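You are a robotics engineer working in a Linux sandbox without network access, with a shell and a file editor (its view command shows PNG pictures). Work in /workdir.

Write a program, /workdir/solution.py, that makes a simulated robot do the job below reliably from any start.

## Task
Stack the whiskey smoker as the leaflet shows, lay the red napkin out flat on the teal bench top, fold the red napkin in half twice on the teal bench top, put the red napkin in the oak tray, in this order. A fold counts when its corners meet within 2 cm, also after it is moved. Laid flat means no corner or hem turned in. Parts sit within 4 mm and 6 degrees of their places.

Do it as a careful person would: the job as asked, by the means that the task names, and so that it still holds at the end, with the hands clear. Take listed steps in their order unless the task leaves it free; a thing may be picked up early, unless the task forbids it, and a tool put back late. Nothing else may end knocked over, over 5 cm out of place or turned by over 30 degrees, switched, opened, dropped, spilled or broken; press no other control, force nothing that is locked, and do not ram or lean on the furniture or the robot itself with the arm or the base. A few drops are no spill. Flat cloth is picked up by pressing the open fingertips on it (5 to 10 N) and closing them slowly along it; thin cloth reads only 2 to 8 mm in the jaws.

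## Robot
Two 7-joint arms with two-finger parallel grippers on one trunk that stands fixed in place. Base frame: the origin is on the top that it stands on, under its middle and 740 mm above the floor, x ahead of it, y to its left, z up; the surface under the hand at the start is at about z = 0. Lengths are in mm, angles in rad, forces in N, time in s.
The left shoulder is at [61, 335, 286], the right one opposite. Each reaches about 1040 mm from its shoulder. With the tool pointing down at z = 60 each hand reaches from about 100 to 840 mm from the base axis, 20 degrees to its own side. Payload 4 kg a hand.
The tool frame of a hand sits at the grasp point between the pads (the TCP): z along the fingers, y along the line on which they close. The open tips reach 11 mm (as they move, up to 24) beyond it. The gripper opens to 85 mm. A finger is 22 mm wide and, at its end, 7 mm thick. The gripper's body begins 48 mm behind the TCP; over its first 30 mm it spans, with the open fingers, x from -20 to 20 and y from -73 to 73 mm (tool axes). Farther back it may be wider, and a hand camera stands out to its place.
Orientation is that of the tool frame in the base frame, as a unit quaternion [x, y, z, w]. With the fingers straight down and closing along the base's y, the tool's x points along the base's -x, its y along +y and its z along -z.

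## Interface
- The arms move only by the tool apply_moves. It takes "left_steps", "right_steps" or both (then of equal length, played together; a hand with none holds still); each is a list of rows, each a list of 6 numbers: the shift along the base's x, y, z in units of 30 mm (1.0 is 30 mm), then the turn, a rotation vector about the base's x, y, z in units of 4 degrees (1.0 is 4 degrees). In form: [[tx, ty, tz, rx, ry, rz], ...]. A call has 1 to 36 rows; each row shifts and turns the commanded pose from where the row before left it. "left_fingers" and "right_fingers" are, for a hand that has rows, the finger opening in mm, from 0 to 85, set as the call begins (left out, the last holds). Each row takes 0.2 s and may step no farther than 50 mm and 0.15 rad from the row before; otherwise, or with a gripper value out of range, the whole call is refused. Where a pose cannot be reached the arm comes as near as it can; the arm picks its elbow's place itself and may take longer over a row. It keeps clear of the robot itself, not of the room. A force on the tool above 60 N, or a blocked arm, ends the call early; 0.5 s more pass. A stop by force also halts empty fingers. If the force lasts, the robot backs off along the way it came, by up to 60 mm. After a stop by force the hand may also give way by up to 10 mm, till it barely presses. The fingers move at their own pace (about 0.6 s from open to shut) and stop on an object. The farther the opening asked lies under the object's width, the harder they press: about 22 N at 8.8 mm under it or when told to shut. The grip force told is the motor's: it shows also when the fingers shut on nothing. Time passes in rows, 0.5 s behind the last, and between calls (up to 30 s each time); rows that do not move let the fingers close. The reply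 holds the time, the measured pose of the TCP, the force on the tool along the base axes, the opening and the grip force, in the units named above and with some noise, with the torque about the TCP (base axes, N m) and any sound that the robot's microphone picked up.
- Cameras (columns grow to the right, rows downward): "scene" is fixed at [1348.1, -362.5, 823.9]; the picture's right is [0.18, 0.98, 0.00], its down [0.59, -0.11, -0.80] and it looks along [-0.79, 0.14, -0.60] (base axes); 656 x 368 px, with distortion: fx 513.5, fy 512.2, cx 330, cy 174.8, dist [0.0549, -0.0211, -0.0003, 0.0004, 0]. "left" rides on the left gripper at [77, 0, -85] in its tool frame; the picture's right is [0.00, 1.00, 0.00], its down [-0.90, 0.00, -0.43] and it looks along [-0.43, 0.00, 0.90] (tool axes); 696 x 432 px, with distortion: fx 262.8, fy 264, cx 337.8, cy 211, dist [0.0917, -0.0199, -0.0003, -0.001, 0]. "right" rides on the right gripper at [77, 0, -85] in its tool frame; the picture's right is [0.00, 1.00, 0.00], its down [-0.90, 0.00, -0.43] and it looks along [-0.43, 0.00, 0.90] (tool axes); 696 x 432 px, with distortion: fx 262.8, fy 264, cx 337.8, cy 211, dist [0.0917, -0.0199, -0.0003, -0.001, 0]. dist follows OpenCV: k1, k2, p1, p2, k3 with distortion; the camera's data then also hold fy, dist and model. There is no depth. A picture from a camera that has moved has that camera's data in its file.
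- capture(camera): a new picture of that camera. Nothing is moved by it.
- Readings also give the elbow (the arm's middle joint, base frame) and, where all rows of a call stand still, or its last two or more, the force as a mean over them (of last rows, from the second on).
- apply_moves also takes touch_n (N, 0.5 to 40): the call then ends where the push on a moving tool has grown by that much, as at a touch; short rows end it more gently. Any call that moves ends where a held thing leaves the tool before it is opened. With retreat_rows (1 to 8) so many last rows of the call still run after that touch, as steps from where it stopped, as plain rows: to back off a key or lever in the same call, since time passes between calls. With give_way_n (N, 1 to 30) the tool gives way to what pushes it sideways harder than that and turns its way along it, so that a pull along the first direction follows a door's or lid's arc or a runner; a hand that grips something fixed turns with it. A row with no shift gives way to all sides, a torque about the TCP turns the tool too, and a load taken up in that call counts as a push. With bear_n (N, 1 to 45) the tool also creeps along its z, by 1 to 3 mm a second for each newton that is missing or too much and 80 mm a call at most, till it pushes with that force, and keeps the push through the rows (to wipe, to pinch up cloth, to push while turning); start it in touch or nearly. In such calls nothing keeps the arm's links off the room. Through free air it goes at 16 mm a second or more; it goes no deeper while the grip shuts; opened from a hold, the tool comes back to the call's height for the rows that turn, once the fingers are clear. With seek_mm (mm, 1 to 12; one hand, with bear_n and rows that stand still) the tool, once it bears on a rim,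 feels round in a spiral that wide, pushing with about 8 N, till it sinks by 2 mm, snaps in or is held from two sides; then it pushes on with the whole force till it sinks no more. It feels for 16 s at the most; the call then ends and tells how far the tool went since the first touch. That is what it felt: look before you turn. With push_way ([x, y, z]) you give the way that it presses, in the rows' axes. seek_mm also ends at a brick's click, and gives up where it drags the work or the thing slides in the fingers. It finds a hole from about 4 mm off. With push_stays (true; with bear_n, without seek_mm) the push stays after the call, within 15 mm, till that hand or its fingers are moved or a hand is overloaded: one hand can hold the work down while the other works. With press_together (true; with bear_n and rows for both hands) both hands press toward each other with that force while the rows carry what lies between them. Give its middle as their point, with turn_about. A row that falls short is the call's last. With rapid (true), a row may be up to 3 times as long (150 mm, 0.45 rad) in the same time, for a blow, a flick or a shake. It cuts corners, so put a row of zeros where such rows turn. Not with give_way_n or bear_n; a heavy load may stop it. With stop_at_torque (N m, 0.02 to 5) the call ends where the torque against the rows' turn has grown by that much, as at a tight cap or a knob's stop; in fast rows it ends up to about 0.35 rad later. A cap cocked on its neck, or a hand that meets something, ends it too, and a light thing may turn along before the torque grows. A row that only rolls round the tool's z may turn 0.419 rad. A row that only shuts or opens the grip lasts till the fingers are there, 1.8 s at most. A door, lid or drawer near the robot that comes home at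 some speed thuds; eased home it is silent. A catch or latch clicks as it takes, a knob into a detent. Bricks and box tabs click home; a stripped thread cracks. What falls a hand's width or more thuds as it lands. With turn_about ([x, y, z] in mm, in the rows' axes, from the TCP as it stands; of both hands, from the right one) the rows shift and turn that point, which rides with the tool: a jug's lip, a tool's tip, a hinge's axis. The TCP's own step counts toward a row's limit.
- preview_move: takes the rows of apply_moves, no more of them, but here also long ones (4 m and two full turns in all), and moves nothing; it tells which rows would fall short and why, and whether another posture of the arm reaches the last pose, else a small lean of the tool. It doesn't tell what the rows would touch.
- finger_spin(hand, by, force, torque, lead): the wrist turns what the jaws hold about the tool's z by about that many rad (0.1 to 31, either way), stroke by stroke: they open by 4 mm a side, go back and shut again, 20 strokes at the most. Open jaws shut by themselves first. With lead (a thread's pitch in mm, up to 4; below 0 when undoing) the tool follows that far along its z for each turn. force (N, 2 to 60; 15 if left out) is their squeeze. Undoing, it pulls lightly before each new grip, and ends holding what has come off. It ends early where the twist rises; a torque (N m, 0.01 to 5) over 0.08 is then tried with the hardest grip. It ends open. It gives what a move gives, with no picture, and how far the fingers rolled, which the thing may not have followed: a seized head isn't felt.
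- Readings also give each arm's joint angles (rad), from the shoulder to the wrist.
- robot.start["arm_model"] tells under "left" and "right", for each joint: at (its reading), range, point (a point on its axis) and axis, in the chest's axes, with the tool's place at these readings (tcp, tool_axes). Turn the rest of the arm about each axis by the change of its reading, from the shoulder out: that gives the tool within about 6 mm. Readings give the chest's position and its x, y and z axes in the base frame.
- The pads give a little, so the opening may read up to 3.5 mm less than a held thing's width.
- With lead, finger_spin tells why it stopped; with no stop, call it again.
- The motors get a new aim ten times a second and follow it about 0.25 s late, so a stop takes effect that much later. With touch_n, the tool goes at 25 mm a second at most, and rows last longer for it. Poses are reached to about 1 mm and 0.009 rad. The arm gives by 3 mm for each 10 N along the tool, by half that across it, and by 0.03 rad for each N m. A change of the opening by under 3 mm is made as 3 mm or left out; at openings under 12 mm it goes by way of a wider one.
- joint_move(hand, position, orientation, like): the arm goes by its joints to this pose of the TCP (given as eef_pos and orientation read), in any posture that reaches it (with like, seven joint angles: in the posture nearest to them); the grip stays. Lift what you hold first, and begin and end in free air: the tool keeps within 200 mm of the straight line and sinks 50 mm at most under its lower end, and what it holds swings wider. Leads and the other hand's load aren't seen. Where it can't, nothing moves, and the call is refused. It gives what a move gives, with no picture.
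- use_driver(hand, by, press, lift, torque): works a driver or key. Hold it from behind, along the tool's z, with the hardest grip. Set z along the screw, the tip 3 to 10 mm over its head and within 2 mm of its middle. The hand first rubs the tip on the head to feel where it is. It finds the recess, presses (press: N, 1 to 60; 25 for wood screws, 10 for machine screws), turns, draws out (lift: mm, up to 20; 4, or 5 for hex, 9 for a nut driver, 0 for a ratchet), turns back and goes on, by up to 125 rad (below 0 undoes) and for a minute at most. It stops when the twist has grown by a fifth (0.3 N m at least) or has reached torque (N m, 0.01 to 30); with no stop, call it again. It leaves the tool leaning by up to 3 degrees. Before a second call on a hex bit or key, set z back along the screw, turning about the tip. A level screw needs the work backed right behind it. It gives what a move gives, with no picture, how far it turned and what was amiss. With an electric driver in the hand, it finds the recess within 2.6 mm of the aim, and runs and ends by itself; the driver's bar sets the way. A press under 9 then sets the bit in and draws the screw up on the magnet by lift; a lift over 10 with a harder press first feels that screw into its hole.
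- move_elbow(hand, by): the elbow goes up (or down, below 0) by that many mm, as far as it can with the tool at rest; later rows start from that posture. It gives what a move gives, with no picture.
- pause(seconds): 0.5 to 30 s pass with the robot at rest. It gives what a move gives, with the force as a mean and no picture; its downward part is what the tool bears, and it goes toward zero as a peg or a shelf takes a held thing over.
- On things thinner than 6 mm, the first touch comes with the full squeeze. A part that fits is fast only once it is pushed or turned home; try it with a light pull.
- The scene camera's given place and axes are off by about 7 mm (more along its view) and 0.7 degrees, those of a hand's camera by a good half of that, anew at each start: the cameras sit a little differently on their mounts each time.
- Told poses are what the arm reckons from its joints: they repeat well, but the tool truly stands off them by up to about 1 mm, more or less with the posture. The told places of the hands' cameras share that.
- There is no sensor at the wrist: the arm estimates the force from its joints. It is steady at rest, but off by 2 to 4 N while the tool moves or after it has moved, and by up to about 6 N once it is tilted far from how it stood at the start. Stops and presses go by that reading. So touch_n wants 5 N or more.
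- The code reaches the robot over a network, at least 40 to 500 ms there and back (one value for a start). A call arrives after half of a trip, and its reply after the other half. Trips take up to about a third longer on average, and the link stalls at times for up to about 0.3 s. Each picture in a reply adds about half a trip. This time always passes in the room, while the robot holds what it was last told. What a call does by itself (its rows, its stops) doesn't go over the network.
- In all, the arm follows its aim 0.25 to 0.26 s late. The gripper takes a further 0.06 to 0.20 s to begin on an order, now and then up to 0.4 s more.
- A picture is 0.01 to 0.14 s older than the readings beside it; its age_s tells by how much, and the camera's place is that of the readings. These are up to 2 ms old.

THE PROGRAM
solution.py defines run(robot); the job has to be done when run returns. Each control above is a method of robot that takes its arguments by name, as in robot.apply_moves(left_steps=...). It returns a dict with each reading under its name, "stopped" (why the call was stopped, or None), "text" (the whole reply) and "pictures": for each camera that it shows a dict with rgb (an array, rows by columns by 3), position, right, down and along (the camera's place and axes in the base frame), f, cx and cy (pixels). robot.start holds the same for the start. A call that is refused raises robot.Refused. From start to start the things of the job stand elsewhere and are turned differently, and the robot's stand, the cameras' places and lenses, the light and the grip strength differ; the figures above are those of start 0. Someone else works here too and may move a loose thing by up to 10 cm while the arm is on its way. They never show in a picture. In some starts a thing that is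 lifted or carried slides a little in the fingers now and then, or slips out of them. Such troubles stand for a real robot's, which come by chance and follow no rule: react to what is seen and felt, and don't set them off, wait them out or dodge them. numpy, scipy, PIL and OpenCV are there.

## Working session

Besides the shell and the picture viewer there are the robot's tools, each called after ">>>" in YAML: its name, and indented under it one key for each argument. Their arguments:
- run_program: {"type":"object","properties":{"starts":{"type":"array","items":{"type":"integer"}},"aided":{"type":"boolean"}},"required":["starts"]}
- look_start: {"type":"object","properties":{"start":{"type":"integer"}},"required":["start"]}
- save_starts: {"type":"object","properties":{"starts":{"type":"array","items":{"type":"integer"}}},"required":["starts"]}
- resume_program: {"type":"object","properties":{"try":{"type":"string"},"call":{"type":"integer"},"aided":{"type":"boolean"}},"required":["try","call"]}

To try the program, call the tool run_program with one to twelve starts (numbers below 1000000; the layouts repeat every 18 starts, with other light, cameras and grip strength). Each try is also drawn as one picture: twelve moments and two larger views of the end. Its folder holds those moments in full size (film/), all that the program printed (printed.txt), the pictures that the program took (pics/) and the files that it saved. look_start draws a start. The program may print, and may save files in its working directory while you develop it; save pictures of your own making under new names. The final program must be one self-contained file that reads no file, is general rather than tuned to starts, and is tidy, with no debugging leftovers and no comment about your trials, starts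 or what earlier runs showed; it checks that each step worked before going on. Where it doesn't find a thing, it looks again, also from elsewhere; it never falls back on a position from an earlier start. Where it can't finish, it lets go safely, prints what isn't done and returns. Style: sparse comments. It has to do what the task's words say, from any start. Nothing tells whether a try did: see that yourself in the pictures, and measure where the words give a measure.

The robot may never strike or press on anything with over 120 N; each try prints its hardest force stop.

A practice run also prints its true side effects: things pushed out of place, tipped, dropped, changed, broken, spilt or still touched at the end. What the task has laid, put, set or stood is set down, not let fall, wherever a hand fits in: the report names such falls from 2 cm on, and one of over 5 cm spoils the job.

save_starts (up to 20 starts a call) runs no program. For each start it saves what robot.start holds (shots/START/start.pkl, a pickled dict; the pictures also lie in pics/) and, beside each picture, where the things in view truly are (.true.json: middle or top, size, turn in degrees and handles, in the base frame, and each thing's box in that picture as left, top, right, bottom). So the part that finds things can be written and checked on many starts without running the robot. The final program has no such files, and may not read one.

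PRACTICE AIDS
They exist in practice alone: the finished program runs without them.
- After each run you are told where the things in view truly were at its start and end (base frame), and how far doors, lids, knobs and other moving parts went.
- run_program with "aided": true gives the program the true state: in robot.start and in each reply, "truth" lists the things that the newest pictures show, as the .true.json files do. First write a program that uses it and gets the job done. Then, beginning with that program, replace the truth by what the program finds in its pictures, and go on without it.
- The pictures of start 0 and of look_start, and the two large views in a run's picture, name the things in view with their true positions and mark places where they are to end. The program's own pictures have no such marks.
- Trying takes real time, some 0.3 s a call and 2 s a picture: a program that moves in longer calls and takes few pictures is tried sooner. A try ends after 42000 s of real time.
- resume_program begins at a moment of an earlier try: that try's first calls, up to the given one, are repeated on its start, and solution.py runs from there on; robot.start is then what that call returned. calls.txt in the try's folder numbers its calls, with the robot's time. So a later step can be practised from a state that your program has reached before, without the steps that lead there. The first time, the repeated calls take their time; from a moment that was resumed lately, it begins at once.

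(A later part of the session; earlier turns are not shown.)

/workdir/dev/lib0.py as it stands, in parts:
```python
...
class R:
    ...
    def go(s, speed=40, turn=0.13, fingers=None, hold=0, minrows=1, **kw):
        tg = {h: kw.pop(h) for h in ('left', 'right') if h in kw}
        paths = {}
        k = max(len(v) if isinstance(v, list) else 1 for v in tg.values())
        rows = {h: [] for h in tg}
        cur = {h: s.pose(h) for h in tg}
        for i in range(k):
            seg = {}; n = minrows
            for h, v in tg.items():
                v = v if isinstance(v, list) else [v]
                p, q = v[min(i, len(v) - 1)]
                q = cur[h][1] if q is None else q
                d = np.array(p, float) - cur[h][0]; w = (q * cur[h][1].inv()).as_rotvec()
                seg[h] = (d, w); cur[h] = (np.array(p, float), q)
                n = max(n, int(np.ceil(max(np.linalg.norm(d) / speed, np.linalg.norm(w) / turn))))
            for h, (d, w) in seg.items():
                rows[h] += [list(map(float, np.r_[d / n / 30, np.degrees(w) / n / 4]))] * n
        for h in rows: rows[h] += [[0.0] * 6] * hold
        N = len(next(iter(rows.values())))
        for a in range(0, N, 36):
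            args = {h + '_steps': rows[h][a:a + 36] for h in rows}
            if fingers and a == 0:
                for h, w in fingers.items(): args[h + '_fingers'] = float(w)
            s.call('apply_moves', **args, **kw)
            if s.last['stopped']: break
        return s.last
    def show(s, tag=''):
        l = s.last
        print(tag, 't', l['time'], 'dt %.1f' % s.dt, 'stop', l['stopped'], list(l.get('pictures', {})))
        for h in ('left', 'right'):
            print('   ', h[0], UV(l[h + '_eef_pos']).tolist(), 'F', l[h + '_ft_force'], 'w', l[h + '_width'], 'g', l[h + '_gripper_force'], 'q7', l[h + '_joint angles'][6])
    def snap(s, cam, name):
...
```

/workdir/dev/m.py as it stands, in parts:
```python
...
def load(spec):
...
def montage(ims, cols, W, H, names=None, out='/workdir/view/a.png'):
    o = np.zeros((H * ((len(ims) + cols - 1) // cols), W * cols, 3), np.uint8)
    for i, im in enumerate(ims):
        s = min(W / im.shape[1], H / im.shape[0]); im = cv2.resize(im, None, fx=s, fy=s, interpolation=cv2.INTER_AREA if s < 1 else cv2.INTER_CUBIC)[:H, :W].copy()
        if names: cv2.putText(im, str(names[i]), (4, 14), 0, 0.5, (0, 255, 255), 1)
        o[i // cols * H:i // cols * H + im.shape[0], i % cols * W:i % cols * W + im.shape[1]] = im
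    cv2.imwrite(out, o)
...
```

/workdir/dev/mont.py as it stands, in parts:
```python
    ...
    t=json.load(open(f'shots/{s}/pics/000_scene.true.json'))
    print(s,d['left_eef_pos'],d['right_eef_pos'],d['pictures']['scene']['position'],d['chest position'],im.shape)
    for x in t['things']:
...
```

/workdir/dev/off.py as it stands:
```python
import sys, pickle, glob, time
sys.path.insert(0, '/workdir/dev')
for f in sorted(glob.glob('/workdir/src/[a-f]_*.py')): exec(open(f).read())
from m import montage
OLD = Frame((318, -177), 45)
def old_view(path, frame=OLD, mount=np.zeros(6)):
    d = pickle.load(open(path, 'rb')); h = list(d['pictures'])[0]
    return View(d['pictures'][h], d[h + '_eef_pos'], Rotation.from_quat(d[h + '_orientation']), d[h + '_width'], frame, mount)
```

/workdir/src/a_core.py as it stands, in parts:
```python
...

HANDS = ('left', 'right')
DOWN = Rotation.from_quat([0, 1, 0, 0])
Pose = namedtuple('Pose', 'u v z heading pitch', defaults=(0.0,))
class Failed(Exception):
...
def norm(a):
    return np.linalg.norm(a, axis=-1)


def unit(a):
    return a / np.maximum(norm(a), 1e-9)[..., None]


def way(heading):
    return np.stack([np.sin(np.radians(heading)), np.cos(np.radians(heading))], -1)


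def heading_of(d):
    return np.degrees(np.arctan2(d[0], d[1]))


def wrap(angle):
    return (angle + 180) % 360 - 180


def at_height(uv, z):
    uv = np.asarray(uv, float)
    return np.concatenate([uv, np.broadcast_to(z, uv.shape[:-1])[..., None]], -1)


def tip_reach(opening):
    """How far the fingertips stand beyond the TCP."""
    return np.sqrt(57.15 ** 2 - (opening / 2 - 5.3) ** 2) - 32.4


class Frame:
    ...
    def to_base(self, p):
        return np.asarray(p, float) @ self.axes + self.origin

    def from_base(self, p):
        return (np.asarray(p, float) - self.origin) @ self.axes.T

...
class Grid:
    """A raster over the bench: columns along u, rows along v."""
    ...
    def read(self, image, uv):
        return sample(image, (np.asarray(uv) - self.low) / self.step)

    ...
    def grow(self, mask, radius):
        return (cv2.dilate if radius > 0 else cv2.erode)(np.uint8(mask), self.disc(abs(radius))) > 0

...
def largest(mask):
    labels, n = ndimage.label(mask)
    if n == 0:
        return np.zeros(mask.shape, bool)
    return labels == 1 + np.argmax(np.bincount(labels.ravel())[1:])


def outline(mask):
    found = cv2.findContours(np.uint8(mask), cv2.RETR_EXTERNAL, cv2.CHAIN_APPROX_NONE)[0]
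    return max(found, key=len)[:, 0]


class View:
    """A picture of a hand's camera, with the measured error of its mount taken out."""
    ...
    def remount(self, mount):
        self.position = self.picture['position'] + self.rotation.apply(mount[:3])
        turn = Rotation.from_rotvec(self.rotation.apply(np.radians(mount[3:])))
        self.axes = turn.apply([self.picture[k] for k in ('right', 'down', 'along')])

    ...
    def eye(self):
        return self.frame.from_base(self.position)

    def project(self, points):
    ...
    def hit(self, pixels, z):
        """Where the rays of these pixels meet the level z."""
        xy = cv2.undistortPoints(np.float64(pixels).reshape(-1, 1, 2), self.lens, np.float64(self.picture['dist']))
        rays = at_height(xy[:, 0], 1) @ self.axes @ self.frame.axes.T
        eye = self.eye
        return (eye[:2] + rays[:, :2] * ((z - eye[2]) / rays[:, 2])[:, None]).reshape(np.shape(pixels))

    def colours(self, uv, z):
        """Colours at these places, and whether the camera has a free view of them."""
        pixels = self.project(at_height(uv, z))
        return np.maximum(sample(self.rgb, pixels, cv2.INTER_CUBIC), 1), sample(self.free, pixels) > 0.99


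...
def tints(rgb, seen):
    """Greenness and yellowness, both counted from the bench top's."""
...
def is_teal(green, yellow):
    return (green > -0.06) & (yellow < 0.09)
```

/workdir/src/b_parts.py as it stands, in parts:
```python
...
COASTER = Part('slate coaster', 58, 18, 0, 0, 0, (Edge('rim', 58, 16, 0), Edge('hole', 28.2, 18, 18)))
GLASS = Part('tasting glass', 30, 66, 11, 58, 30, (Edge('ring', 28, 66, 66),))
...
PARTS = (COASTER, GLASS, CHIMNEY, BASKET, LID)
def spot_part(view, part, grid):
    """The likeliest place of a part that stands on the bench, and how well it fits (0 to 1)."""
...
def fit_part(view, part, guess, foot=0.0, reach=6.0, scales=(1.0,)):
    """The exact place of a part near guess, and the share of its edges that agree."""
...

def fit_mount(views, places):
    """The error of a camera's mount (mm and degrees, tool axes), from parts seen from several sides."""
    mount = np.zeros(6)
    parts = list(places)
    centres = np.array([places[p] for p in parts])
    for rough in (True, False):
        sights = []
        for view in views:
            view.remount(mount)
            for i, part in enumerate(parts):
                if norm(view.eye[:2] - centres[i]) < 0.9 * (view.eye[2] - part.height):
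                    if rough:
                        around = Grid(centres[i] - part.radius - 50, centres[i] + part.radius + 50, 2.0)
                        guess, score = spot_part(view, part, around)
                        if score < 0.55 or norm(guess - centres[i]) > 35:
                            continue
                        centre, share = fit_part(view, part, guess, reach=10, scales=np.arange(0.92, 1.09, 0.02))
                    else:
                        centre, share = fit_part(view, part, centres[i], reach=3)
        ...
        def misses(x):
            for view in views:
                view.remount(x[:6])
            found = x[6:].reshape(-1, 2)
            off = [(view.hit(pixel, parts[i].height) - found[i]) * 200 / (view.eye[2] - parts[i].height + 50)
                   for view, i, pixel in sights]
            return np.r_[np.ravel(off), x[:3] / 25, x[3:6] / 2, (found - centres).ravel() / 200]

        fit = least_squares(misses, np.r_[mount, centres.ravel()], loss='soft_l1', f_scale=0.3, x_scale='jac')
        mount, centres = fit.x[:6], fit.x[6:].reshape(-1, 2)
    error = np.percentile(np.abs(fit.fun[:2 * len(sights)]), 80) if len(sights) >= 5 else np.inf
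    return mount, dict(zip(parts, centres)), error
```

```bash
cd /workdir; cat > src/c_arms.py <<'E'


class Arms:
    """Moves and looks, in bench coordinates."""

    def __init__(self, robot):
        self.robot, self.state, self.frame = robot, robot.start, Frame()
        self.mount = {hand: np.zeros(6) for hand in HANDS}
        chest = np.array(robot.start['chest position'])
        self.shoulders = {hand: chest + robot.start['arm_model'][hand]['point'][1] for hand in HANDS}

    def shoulder(self, hand):
        return self.frame.from_base(self.shoulders[hand])[:2]

    def outward(self, hand, uv):
        return heading_of(np.asarray(uv) - self.shoulder(hand))

    def unwound(self, hand, pose):
        """The wrist cannot turn through the heading that points straight away from the shoulder."""
        outward = self.outward(hand, pose[:2])
        return pose._replace(heading=outward + (pose.heading - outward) % 360)

    def can_head(self, hand, uv, heading, margin=25):
        return abs(wrap(heading - self.outward(hand, uv))) > margin

    def rotation(self, hand):
        return Rotation.from_quat(self.state[hand + '_orientation'])

    def pose(self, hand):
        yaw, pitch, _ = (self.rotation(hand) * DOWN.inv()).as_euler('ZYX', degrees=True)
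        pose = Pose(*self.frame.from_base(self.state[hand + '_eef_pos']), yaw - self.frame.yaw, pitch)
        pose = self.unwound(hand, pose)
        wound = np.degrees(self.state[hand + '_joint angles'][6]) * (1 if hand == 'right' else -1)
        slip = wound + 180 - (pose.heading - self.outward(hand, pose[:2]))
        return pose._replace(heading=pose.heading + 360 * round(slip / 360))

    def width(self, hand):
        return self.state[hand + '_width']

    def look(self, hand):
        picture = self.robot.capture(camera=hand)['pictures'][hand]
        return View(picture, self.state[hand + '_eef_pos'], self.rotation(hand), self.width(hand),
                    self.frame, self.mount[hand])

    def play(self, rows, fingers=None, **options):
        for first in range(0, len(next(iter(rows.values()))), 36):
            steps = {hand + '_steps': np.array(rows[hand][first:first + 36], float).tolist() for hand in rows}
            steps.update({hand + '_fingers': float(w) for hand, w in (fingers or {}).items() if first == 0})
            self.state = self.robot.apply_moves(**steps, **options)
            if self.state['stopped']:
                break
        return self.state['stopped']

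    def rest(self, hands, rows=2, opening=None, **options):
        fingers = None if opening is None else {hand: opening for hand in hands}
        return self.play({hand: np.zeros((rows, 6)) for hand in hands}, fingers, **options)

    def glide(self, paths, speed=45, fingers=None, settle=0, **options):
        """Both hands pass through their poses in step. Returns why they were stopped, if they were."""
        now = {hand: self.pose(hand) for hand in paths}
        turned = {hand: self.rotation(hand) for hand in paths}
        rows = {hand: [] for hand in paths}
        for i in range(max(map(len, paths.values()))):
            aims = {hand: self.unwound(hand, path[min(i, len(path) - 1)]) for hand, path in paths.items()}
            spans = {hand: np.subtract(aims[hand], now[hand]) for hand in paths}
            count = int(max(max(norm(s[:3]) / speed, norm(s[3:]) / 8) for s in spans.values())) + 1
            for hand, span in spans.items():
                shift = span[:3] @ self.frame.axes / count
                for k in range(1, count + 1):
                    rotation = self.frame.rotation(*(now[hand][3:] + span[3:] * k / count))
                    turn = (rotation * turned[hand].inv()).as_rotvec(degrees=True)
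                    turn *= min(1, 8.5 / max(norm(turn), 1e-9))
                    turned[hand] = Rotation.from_rotvec(turn, degrees=True) * turned[hand]
                    rows[hand].append(np.r_[shift / 30, turn / 4])
            now = aims
        return self.play({hand: rows[hand] + [np.zeros(6)] * settle for hand in rows}, fingers, **options)

    def miss(self, hand, pose):
        now = self.pose(hand)
        return max(norm(np.subtract(now[:3], pose[:3])), abs(wrap(now.heading - pose.heading)) / 2)

    def move(self, speed=45, fingers=None, within=3.0, **paths):
        """Glides and makes sure of the arrival. Returns False where a held thing left the fingers."""
        paths = {hand: [path] if isinstance(path, Pose) else list(path) for hand, path in paths.items()}
        for _ in range(4):
            stopped = self.glide(paths, speed, fingers, settle=int(within < 1))
            if stopped and 'left the tool' in stopped:
                return False
            if stopped:
                raise Failed('an arm was stopped on its way: ' + stopped)
            paths, fingers = {hand: path[-1:] for hand, path in paths.items()}, None
            if all(self.miss(hand, path[0]) <= within for hand, path in paths.items()):
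                return True
        if any(self.miss(hand, path[0]) > 12 for hand, path in paths.items()):
            raise Failed('a pose is out of reach')
        return True

    def raised(self, hand, z):
        pose = self.pose(hand)
        return pose._replace(z=max(z, pose.z))

    def travel(self, height, fingers=None, **poses):
        """Up to that height, across, and down to the poses."""
        return self.move(fingers=fingers, **{hand: [self.raised(hand, height), pose._replace(z=max(height, pose.z)), pose]
                                             for hand, pose in poses.items()})

    def take_posture(self, hand, pose):
        """Goes to a pose with the elbow up and the wrist unwound."""
        pose = self.unwound(hand, pose)
        outward = self.outward(hand, pose[:2])
        wrist = np.radians(pose.heading - outward - 180) * (1 if hand == 'right' else -1)
        like = [-np.radians(outward + self.frame.yaw), 0.5, 0, 1.1, 0, 1.5, wrist]
        self.state = self.robot.joint_move(
            hand=hand, position=self.frame.to_base(pose[:3]).tolist(), like=[float(q) for q in like],
            orientation=self.frame.rotation(pose.heading, pose.pitch).as_quat().tolist())
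E
cat > src/d_stack.py <<'E'


def is_red(green, yellow):
    return (green < -0.3) & (yellow < 0.06 - 0.15 * green - 0.05)


def find_front_edge(views, frame):
    """The bench's long edge beyond the work, as a frame whose v = 0 lies on it."""
    grid = Grid((-1000, -200), (700, 1100), 3.0)
    teal, other = np.zeros((2,) + grid.shape, bool)
    for view in views:
        rgb, seen = view.colours(grid.uv, 0)
        mask = is_teal(*tints(rgb, seen))
        teal |= seen & mask
        other |= seen & ~mask
    top = largest(grid.grow(grid.grow(teal, -9), 9))
    points = outline(top)
    corners = grid.place(cv2.approxPolyDP(cv2.convexHull(points), 4, True)[:, 0])
    points = grid.place(points[grid.grow(other & ~teal, 6)[points[:, 1], points[:, 0]]])
    middle, best = grid.uv[top].mean(0), np.zeros((0, 2))
    for a, b in zip(corners, np.roll(corners, 1, 0)):
        normal = unit(np.array([b[1] - a[1], a[0] - b[0]]))
        on_edge = points[np.abs((points - a) @ normal) < 12]
        if ((a - middle) @ normal) * (middle @ normal) > 0 and len(on_edge) > len(best):
            best = on_edge
    if len(best) < 100:
        return None
    line = cv2.fitLine(np.float32(best), cv2.DIST_HUBER, 0, 0.01, 0.01).ravel()
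    normal = np.array([line[1], -line[0]]) * np.sign((line[2:] - middle) @ [line[1], -line[0]])
    return Frame(frame.to_base(at_height(line[2:] + 1.5 * normal, 0))[:2], frame.yaw + heading_of(normal))


def find_tray(view, grid):
    """Corners of the tray's rim."""
    rgb, seen = view.colours(grid.uv, TRAY_RIM)
    green, yellow = tints(rgb, seen)
    wood = seen & ~is_teal(green, yellow) & ~is_red(green, yellow) & (yellow > 0.0)
    labels, count = ndimage.label(ndimage.binary_fill_holes(grid.grow(grid.grow(wood, -4), 4)))
    for i in 1 + np.nonzero(np.bincount(labels.ravel())[1:] * grid.step ** 2 > 0.6 * TRAY_SIDE ** 2)[0]:
        box = cv2.minAreaRect(np.float32(grid.uv[grid.grow(grid.grow(labels == i, -30), 30)]))
        if np.all(np.abs(np.array(box[1]) - TRAY_SIDE) < 20):
            return np.float64(cv2.boxPoints((box[0], (TRAY_SIDE, TRAY_SIDE), box[2])))
    return None


def hand_shape(opening):
    """Points on the outside of the gripper and its camera, in tool axes."""
    tip, half = tip_reach(opening), opening / 2
    points = [(x * a, y * b, z) for a in (-1, 0, 1) for b in (-1, 1) for x, y, z in (
        (11, half + 8, tip), (12, half + 15, tip - 36), (20, max(half + 31, 55), -30), (20, max(half + 31, 62), -70))]
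    points += [(*d * 47, z) for d in way(np.arange(0, 360, 30)) for z in (-78, -140, -220)]
    points += [(x, y, z) for x in (60, 82, 105) for y in (-30, 0, 30) for z in (-66, -110)]
    return np.array(points, float)


class Bench:
    """What stands where."""

    def __init__(self, arms):
        self.arms = arms
        self.places, self.stacked = {}, [COASTER]
        self.front = self.tray = self.back = None

    def room(self, pose, opening, skip=()):
        """The least gap between a hand at this pose and the parts and the leaflet."""
        frame = self.arms.frame
        points = pose[:3] + frame.rotation(pose.heading, pose.pitch).apply(hand_shape(opening)) @ frame.axes.T
        gap = np.min(points[:, 1] - np.interp(points[:, 0], *self.back) + 0.45 * points[:, 2])
        for part in PARTS:
            if part not in skip:
                stacked = part in self.stacked
                beside = norm(points[:, :2] - self.places[COASTER if stacked else part]) - part.radius
                gap = min(gap, np.maximum(beside, points[:, 2] - part.height - part.seat * stacked).min())
        return gap

    def find_back(self, view):
        """For each u, how far forward the leaflet and other tall things stand."""
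        grid = Grid((-600, -500), (170, -60), 2.0)
        rgb, seen = view.colours(grid.uv, 0)
        green, yellow = tints(rgb, seen)
        taken = seen & ~is_teal(green, yellow) & ~grid.grow(largest(seen & is_red(green, yellow)), 14)
        for part, place in self.places.items():
            for z in (0, part.height / 2, part.height):
                taken &= norm(grid.uv - view.hit(view.project(at_height(place, z)), 0)) > part.radius + 10
        taken = grid.grow(largest(grid.grow(taken, -8)), 12) & taken
        reach = np.where(taken, grid.uv[..., 1], -500).max(0)
        self.back = grid.uv[0, :, 0], ndimage.maximum_filter1d(reach, 11)

    def survey(self):
        arms = self.arms
        arms.move(fingers=dict(left=85, right=85), **{hand: arms.raised(hand, 400) for hand in HANDS})
        arms.take_posture('left', Pose(80, 300, 400, 45))
        arms.take_posture('right', Pose(-290, 590, 400, 45, 20))
        grid = Grid((-750, 150), (250, 950), 2.0)
        views, best = [], {}
        for shift in ((0, 0), (-90, 30), (60, 60), (0, -90)):
            arms.move(right=Pose(-290 + shift[0], 590 + shift[1], 400, 45, 20))
            views.append(arms.look('right'))
            for part in PARTS:
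                place, score = spot_part(views[-1], part, grid)
                share = fit_part(views[-1], part, place, reach=10, scales=(0.96, 1, 1.04))[1]
                if score > 0.55 and share > 0.3 and score > best.get(part, 0):
                    self.places[part], best[part] = place, score
            if len(self.places) == len(PARTS):
                break
        else:
            raise Failed('not found: ' + ', '.join(part.name for part in PARTS if part not in self.places))
        self.calibrate(views[-1])
        self.settle_frame(views[-1])

    def calibrate(self, overview):
        arms = self.arms
        views = [overview]
        for attempt in range(3):
            at = self.places[COASTER]
            for heading, z in ((70, 230), (70, 130), (170, 130), (260, 130)):
                arms.move(right=Pose(*at, z + 15 * attempt, arms.outward('right', at) + heading))
                views.append(arms.look('right'))
            mount, places, error = fit_mount(views, self.places)
            if error < 0.45:
                break
            arms.travel(300, right=Pose(*at, 380, arms.outward('right', at) + 180))
            views = [arms.look('right')]
            for part in PARTS:
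                self.places[part] = spot_part(views[0], part, Grid(self.places[part] - 200, self.places[part] + 200, 2.0))[0]
        else:
            raise Failed('the right camera could not be calibrated')
        arms.mount['right'], self.places = mount, places
        overview.remount(mount)
        at = places[COASTER]
        toward = unit(arms.shoulder('left') - at)
        arms.travel(330, right=Pose(*(at - 170 * toward), 330, arms.outward('right', at) + 180, 15))
        views = []
        for attempt in range(3):
            for gap, z in ((170, 330), (150, 220)):
                spot = at + toward * max(gap, norm(arms.shoulder('left') - at) - 660)
                arms.move(left=Pose(*spot, z + 25 * attempt, heading_of(toward) - 75))
                views.append(arms.look('left'))
            mount, _, error = fit_mount(views[-2:], places, known=True)
            if error < 1.0:
                break
        else:
            raise Failed('the left camera could not be calibrated')
        arms.mount['left'] = mount

    def settle_frame(self, overview):
        """Finds the front edge and the tray, and puts the origin where the napkin will lie flat."""
        arms, old = self.arms, self.arms.frame
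        for shift in ((0, 0), (-60, 60), (60, 30)):
            arms.travel(330, left=Pose(110 + shift[0], 270 + shift[1], 400, 45, 5))
            view = arms.look('left')
            frame = find_front_edge([overview, view], old)
            if frame is not None:
                view.frame = frame
                tray = find_tray(view, Grid((-700, -600), (900, -8), 2.0))
                view.frame = old
                if tray is not None:
                    break
        else:
            raise Failed('the bench or the tray was not found')
        origin = np.array([tray[:, 0].min() - 28 - HALF, -HALF - 12])
        arms.frame = overview.frame = Frame(frame.to_base(at_height(origin, 0))[:2], frame.yaw)
        self.tray, self.front = tray - origin, -origin[1]
        self.places = {part: arms.frame.from_base(old.to_base(at_height(place, 0)))[:2]
                       for part, place in self.places.items()}
        self.find_back(overview)


class Stacker:
    hand = 'right'

    def __init__(self, arms, bench):
        self.arms, self.bench = arms, bench

    def stance(self, part, uv, foot, prefer=None):
        """The pose that grips a part there with the most room around the hand."""
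        arms = self.arms
        outward = arms.outward(self.hand, uv)
        pitch = np.degrees(np.arcsin(np.clip((norm(uv - arms.shoulder(self.hand)) - 630) / 310, 0, 0.4)))
        if prefer is not None:
            pitch = prefer.pitch
        z = foot + part.grip_tips + tip_reach(part.grip_width) * np.cos(np.radians(pitch)) + 0.19 * pitch
        skip = [part] + (self.bench.stacked if foot else [])
        poses = [Pose(*uv, z, outward + 180 + turn, pitch) for turn in range(-120, 121, 15)]
        return max(poses, key=lambda pose: min(self.bench.room(pose, self.opening(part), skip), 18)
                   - abs(pose.heading - outward - 180) / (30 if pitch < 3 else 8))

    @staticmethod
    def opening(part):
        return min(part.grip_width + 22, 85)

    def search(self, part):
        """Looks for a loose part from higher up, and from several sides if need be."""
        arms, last = self.arms, self.bench.places[part]
        for turn, z in ((180, 300), (90, 380), (270, 380)):
            spot = last + unit(arms.shoulder(self.hand) - last) * max(0, norm(last - arms.shoulder(self.hand)) - 560)
            arms.travel(200, right=Pose(*spot, z, arms.outward(self.hand, spot) + turn, 8), fingers={self.hand: 85})
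            view = arms.look(self.hand)
            grid = Grid(last - z, last + z, 2.0)
            place, score = spot_part(view, part, grid)
            place, share = fit_part(view, part, place, reach=10)
            if score > 0.55 and share > 0.45:
                self.bench.places[part] = place
                return
        raise Failed(f'the {part.name} was not found')

    def measure_top(self, prefer):
        """Where the stack's uppermost part has its axis."""
        arms, bench = self.arms, self.bench
        top = bench.stacked[-1]
        for attempt in range(3):
            at = bench.places[COASTER]
            heading = arms.outward(self.hand, at) + 180 + (0, 50, -50)[attempt]
            arms.travel(top.seat + top.height + 70, right=Pose(*at, top.seat + top.height + 75, heading, prefer))
            view = arms.look(self.hand)
            base, share = fit_part(view, COASTER._replace(edges=COASTER.edges[:1]), at, reach=8)
            if share > 0.35:
                centre, share = fit_part(view, top, base, top.seat, reach=5)
                bench.places[COASTER] = base
                if share > 0.45:
                    return centre
            else:
                self.search(COASTER)
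        return None

    def pick(self, part):
        arms, bench = self.arms, self.bench
        clear = max(p.height + p.seat * (p in bench.stacked) for p in PARTS) + 50
        for _ in range(5):
            pose = self.stance(part, bench.places[part], 0)
            arms.travel(clear, right=pose._replace(z=part.height + 65), fingers={self.hand: self.opening(part)})
            place, share = fit_part(arms.look(self.hand), part, bench.places[part])
            if share < 0.5:
                self.search(part)
                continue
            bench.places[part] = place
            pose = pose._replace(u=place[0], v=place[1])
            arms.move(right=pose._replace(z=part.height + 32))
            if arms.glide({self.hand: [pose]}, 10, touch_n=9) and arms.pose(self.hand).z > pose.z + 3:
                continue
            arms.move(right=pose, within=0.5)
            arms.rest([self.hand], 3, max(part.grip_width - 12, 0))
            if abs(arms.width(self.hand) - part.grip_width) < 4:
                held = arms.pose(self.hand)
                along = way(held.heading)
                return held, along * ((place - held[:2]) @ along)
            arms.rest([self.hand], 2, self.opening(part))
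        raise Failed(f'the {part.name} could not be picked up')

    def set_down(self, part, pose, entry):
        """Lowers the held part to pose; where it lands on a rim up to entry higher, feels for the seat."""
        arms = self.arms
        arms.move(right=pose._replace(z=pose.z + entry + 6), within=0.4)
        for _ in range(3):
            stopped = arms.glide({self.hand: [pose._replace(z=pose.z - 4)]}, 4, touch_n=7)
            if not stopped or arms.pose(self.hand).z < pose.z + 2.5:
                break
            if entry and arms.pose(self.hand).z < pose.z + entry + 4:
                arms.rest([self.hand], 2, bear_n=8, seek_mm=5, push_way=[0, 0, -1])
                break

    def make_room(self):
        """Slides the coaster, by the glass in it, out of the napkin's way."""
        arms, bench = self.arms, self.bench
        at, pose = bench.places[COASTER], arms.pose(self.hand)
        loose = [p for p in PARTS if p not in bench.stacked and p is not GLASS]
        best, best_cost = at, np.inf
        for aim in Grid((-HALF - 190, -80), (-HALF - 110, bench.front - 72), 8.0).uv.reshape(-1, 2):
            line = np.linspace(at, aim, 20)[4:]
            gap = min(norm(line - bench.places[p]).min() - p.radius - COASTER.radius for p in loose)
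            stay = min(norm(aim - bench.places[p]) - p.radius - COASTER.radius for p in loose)
            cost = 0.2 * norm(aim - at) + max(aim[0] + HALF + 160, 0) + 20 * max(10 - gap, 0) + max(45 - stay, 0)
            if cost < best_cost:
                best, best_cost = aim, cost
        if at[0] > -HALF - 135:
            shift = best - at
            arms.glide({self.hand: [pose._replace(u=pose.u + shift[0], v=pose.v + shift[1], z=pose.z + 0.5)]}, 10)
            back = unit(shift) * 1.5
            pose = arms.pose(self.hand)
            arms.move(right=pose._replace(u=pose.u - back[0], v=pose.v - back[1]))
            bench.places[COASTER] = np.array(arms.pose(self.hand)[:2])

    def add(self, part):
        arms, bench = self.arms, self.bench
        under = bench.stacked[-1]
        entry = under.seat + under.height - part.seat
        for _ in range(4):
            pitch = self.stance(part, bench.places[part], 0).pitch
            aim = self.measure_top(pitch)
            if aim is None:
                raise Failed(f'the {under.name} is not in its place')
            held, offset = self.pick(part)
            pose = self.stance(part, aim, part.seat, held)
            offset = way(pose.heading) * (offset @ way(held.heading))
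            pose = pose._replace(u=aim[0] - offset[0], v=aim[1] - offset[1], z=held.z + part.seat)
            height = held.z + max(part.seat + entry + 14, 50)
            if arms.travel(height, right=pose._replace(z=height)) and arms.width(self.hand) > part.grip_width - 4:
                self.set_down(part, pose, entry)
                if part is GLASS and arms.pose(self.hand).z < pose.z + 2.5:
                    self.make_room()
                arms.rest([self.hand], 2, self.opening(part))
                bench.stacked.append(part)
                centre = self.measure_top(0)
                if centre is not None and norm(centre - bench.places[COASTER]) < 3.2:
                    return
                bench.stacked.pop()
            self.search(part)
        raise Failed(f'the {part.name} could not be seated')

    def run(self):
        for part in PARTS[1:]:
            self.add(part)
E
python3 - <<'E'
s=open('/workdir/src/a_core.py').read()
s=s.replace("HANDS = (","TRAY_SIDE, TRAY_RIM, TRAY_FLOOR = 245, 25, 6\nSIDE, HALF = 340, 170\nHANDS = (")
open('/workdir/src/a_core.py','w').write(s)
s=open('/workdir/src/b_parts.py').read()
s=s.replace("def fit_mount(views, places):","def fit_mount(views, places, known=False):")
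s=s.replace("(found - centres).ravel() / 200]","(found - centres).ravel() / (2 if known else 200)]")
s=s.replace("< 0.9 * (view.eye[2] - part.height)","< 1.1 * (view.eye[2] - part.height)")
s=s.replace("if len(sights) >= 5 else","if len(sights) >= 4 else")
open('/workdir/src/b_parts.py','w').write(s)
E
cat > dev/t4.py <<'E'
from off import *
M=pickle.load(open('dev/M019.pkl','rb'))
ims=[]
for s in [2,3,4,5,6,8,9,14,16,17]:
    F=Frame(); T=pickle.load(open(f'runs/019_start{s}/T.pkl','rb'))
    a=old_view(f'runs/019_start{s}/ovr1.pkl',F,M[s]); b=old_view(f'runs/019_start{s}/ovl0.pkl',F)
    fr=find_front_edge([a,b],F); b.frame=fr
    tray=find_tray(b,Grid((-700,-600),(900,-8),2.0))
    print(s,np.round(OLD.from_base(fr.origin)),round(fr.yaw,1),None if tray is None else np.round(OLD.from_base(fr.to_base(at_height(tray,0)))[:,:2]).tolist())
    N=Frame(OLD.to_base([15,158,0])[:2],45); a.frame=N
    B=Bench(None); B.places={p:N.from_base(T[p.name]['centre'])[:2] for p in PARTS}; B.find_back(a)
    g=Grid((-600,-500),(300,200),2.0); rgb,seen=a.colours(g.uv,0); im=np.uint8(np.clip(rgb[...,::-1],0,255)).copy()
    gr,ye=tints(rgb,seen); im[is_red(gr,ye)&seen]//=3; im[~seen]//=2
    cv2.polylines(im,[np.int32((np.c_[B.back]-g.low)/2)],False,(0,0,255)); cv2.rectangle(im,(215,165),(385,335),(255,0,0)); ims.append(im)
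montage(ims,4,450,350)
E
python3 dev/t4.py
```

```text
2 [ 54. 347.   0.] 44.8 [[201.0, 11.0], [446.0, 12.0], [445.0, 257.0], [200.0, 256.0]]
3 [ 17. 345.   0.] 45.4 [[204.0, 246.0], [208.0, 1.0], [453.0, 4.0], [449.0, 249.0]]
4 [ 84. 344.   0.] 45.4 [[215.0, 6.0], [460.0, 4.0], [462.0, 249.0], [217.0, 251.0]]
5 [ 47. 346.   0.] 45.2 [[212.0, 251.0], [211.0, 6.0], [456.0, 6.0], [457.0, 251.0]]
6 [ 48. 344.   0.] 45.3 [[215.0, 242.0], [214.0, -3.0], [459.0, -4.0], [460.0, 241.0]]
8 [ 63. 347.   0.] 45.3 [[203.0, 9.0], [448.0, 8.0], [449.0, 253.0], [204.0, 254.0]]
9 [ 81. 351.   0.] 45.3 [[211.0, 12.0], [456.0, 11.0], [458.0, 256.0], [213.0, 257.0]]
14 [ 30. 355.   0.] 45.2 [[209.0, 15.0], [454.0, 14.0], [455.0, 259.0], [210.0, 260.0]]
16 [-92. 347.   0.] 44.9 [[207.0, 10.0], [452.0, 10.0], [452.0, 255.0], [207.0, 255.0]]
17 [ 55. 353.   0.] 45.7 [[208.0, 8.0], [453.0, 5.0], [456.0, 250.0], [211.0, 253.0]]
```

View /workdir/view/a.png

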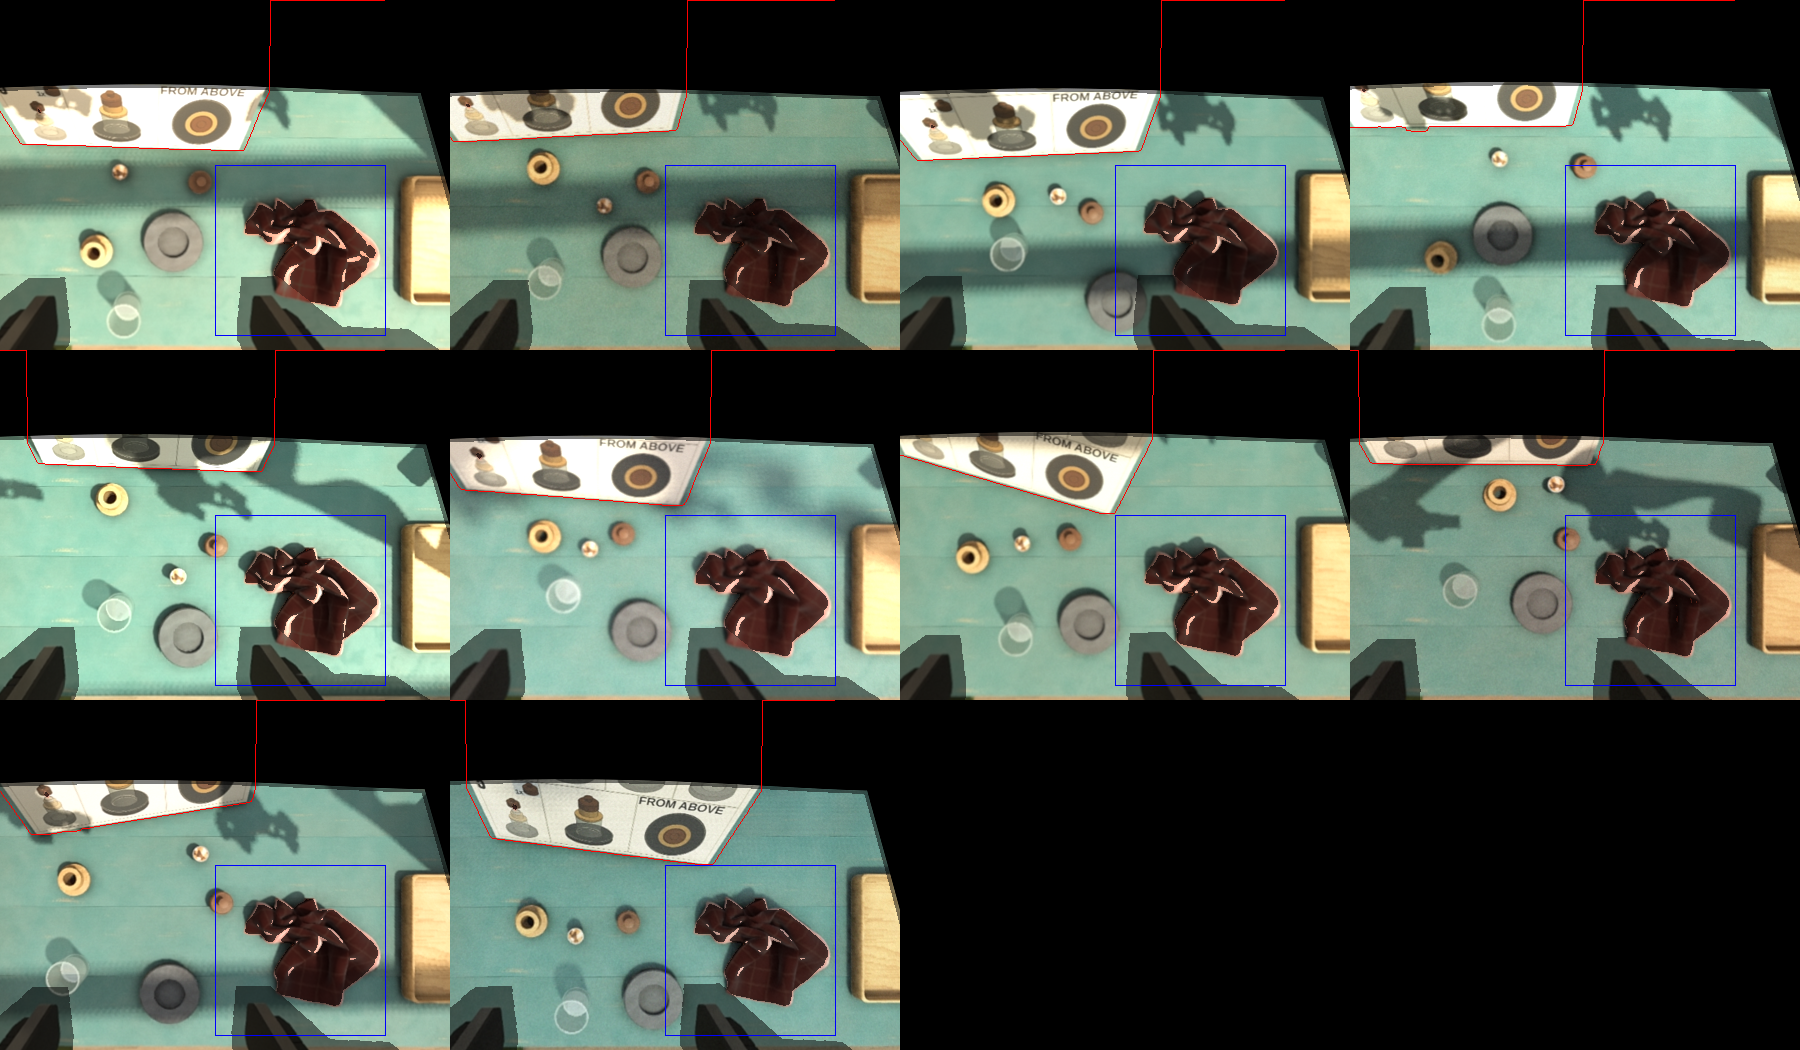

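```bash
cd /workdir; df -h . | tail -1; ls runs/019_start2/pics | head -30; head -5 runs/019_start2/calls.txt | cut -c1-200; cat > dev/hooks.py <<'E'


import pickle, time, traceback, sys, os
_log = open('log.txt', 'w', buffering=1)
def log(*a):
    print(*[np.round(x, 1).tolist() if isinstance(x, (np.ndarray, tuple)) else round(float(x), 2) if isinstance(x, (float, np.floating)) else x for x in a], file=_log)
_A = []
_count = [0]
class Counting:
    def __init__(s, r): s._r = r; s.start = r.start; s.Refused = r.Refused; s.truth = r.start.get('truth', [])
    def __getattr__(s, n):
        f = getattr(s._r, n)
        def g(**k):
            _count[0] += 1
            out = f(**k)
            if out.get('pictures'): s.truth = out.get('truth', [])
            if n != 'capture':
                a = _A[0] if _A else None
                if a is not None and n != 'preview_move':
                    keep = a.state; a.state = out
                    hs = [h for h in HANDS if h + '_steps' in k or k.get('hand') == h]
                    log(' #%d t%.0f' % (_count[0], out['time']), ' '.join('%s(%.1f %.1f %.1f h%.0f p%.0f) w%.1f g%.0f Fz%.0f' % (h[0], *a.pose(h), out[h + '_width'], out[h + '_gripper_force'], out[h + '_ft_force'][2]) for h in hs), {x: k[x] for x in k if x in ('touch_n', 'bear_n', 'seek_mm')} or '', (out['stopped'] or '')[:110])
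                    if 'seek_mm' in k: log(out['text'][:400])
                    a.state = keep
            return out
        return g
_init = Arms.__init__
def _i(s, r): _init(s, r); _A.append(s)
Arms.__init__ = _i
_look = Arms.look
_n = [0]
def _l(s, hand):
    v = _look(s, hand); _n[0] += 1; v.index = _n[0]
    d = dict(v.picture); d['rgb'] = cv2.imencode('.png', d['rgb'])[1]
    pickle.dump(dict(picture=d, tcp=v.tcp, quat=v.rotation.as_quat(), width=s.width(hand), frame=(s.frame.origin[:2], s.frame.yaw), mount=s.mount[hand], truth=s.robot.truth, hand=hand), open('v%03d.pkl' % _n[0], 'wb'))
    log('  look', hand, 'v%03d' % _n[0], sys._getframe(1).f_code.co_name)
    return v
Arms.look = _l
def trace(cls, *names):
    for name in names:
        def make(f, name):
            def g(s, *a, **k):
                log('>', name, *[x.name if isinstance(x, Part) else x for x in a if not isinstance(x, (View, list, dict))])
                r = f(s, *a, **k)
                if r is not None: log('<', name, r if isinstance(r, (np.ndarray, bool, str, float)) else '')
                return r
            return g
        setattr(cls, name, make(getattr(cls, name), name))
trace(Stacker, 'add', 'pick', 'search', 'measure_top', 'set_down', 'make_room')
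_fm = fit_mount
def fit_mount(*a, **k):
    r = _fm(*a, **k); log('mount', r[0], 'err', r[2]); return r
_run = run
def run(robot):
    try:
        _run(Counting(robot))
    except Exception:
        log(traceback.format_exc()); print(traceback.format_exc()[-600:])
E
cat > dev/x1.py <<'E'


def run(robot):
    arms = Arms(robot)
    bench = Bench(arms)
    bench.survey()
    log('origin', Frame((318, -177), 45).from_base(arms.frame.origin), arms.frame.yaw, 'tray', bench.tray)
    Stacker(arms, bench).run()
    print('stacked')
    arms.move(right=arms.raised('right', 300))
    pickle.dump(dict(mount=arms.mount, frame=(arms.frame.origin[:2], arms.frame.yaw), places={p.name: v for p, v in bench.places.items()}, front=bench.front, tray=bench.tray, back=bench.back), open('setup.pkl', 'wb'))
E
cat src/[a-d]_*.py dev/x1.py dev/hooks.py > solution.py; python3 -c "import solution"; rm -f log.txt
```

```text
/dev/vda        252G  1.9G   80G   3% /
000_left.json
000_left.png
000_right.json
000_right.png
000_scene.json
000_scene.png
002_right.json
002_right.png
003_left.json
003_left.png
009_right.json
009_right.png
010_left.json
010_left.png
013_right.json
013_right.png
015_right.json
015_right.png
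018_right.json
018_right.png
020_right.json
020_right.png
023_right.json
023_right.png
025_right.json
025_right.png
028_right.json
028_right.png
030_right.json
030_right.png
1 3.4 s apply_moves
2 3.7 s capture
3 4.3 s capture
4 6.7 s apply_moves
5 7.8 s apply_moves
```

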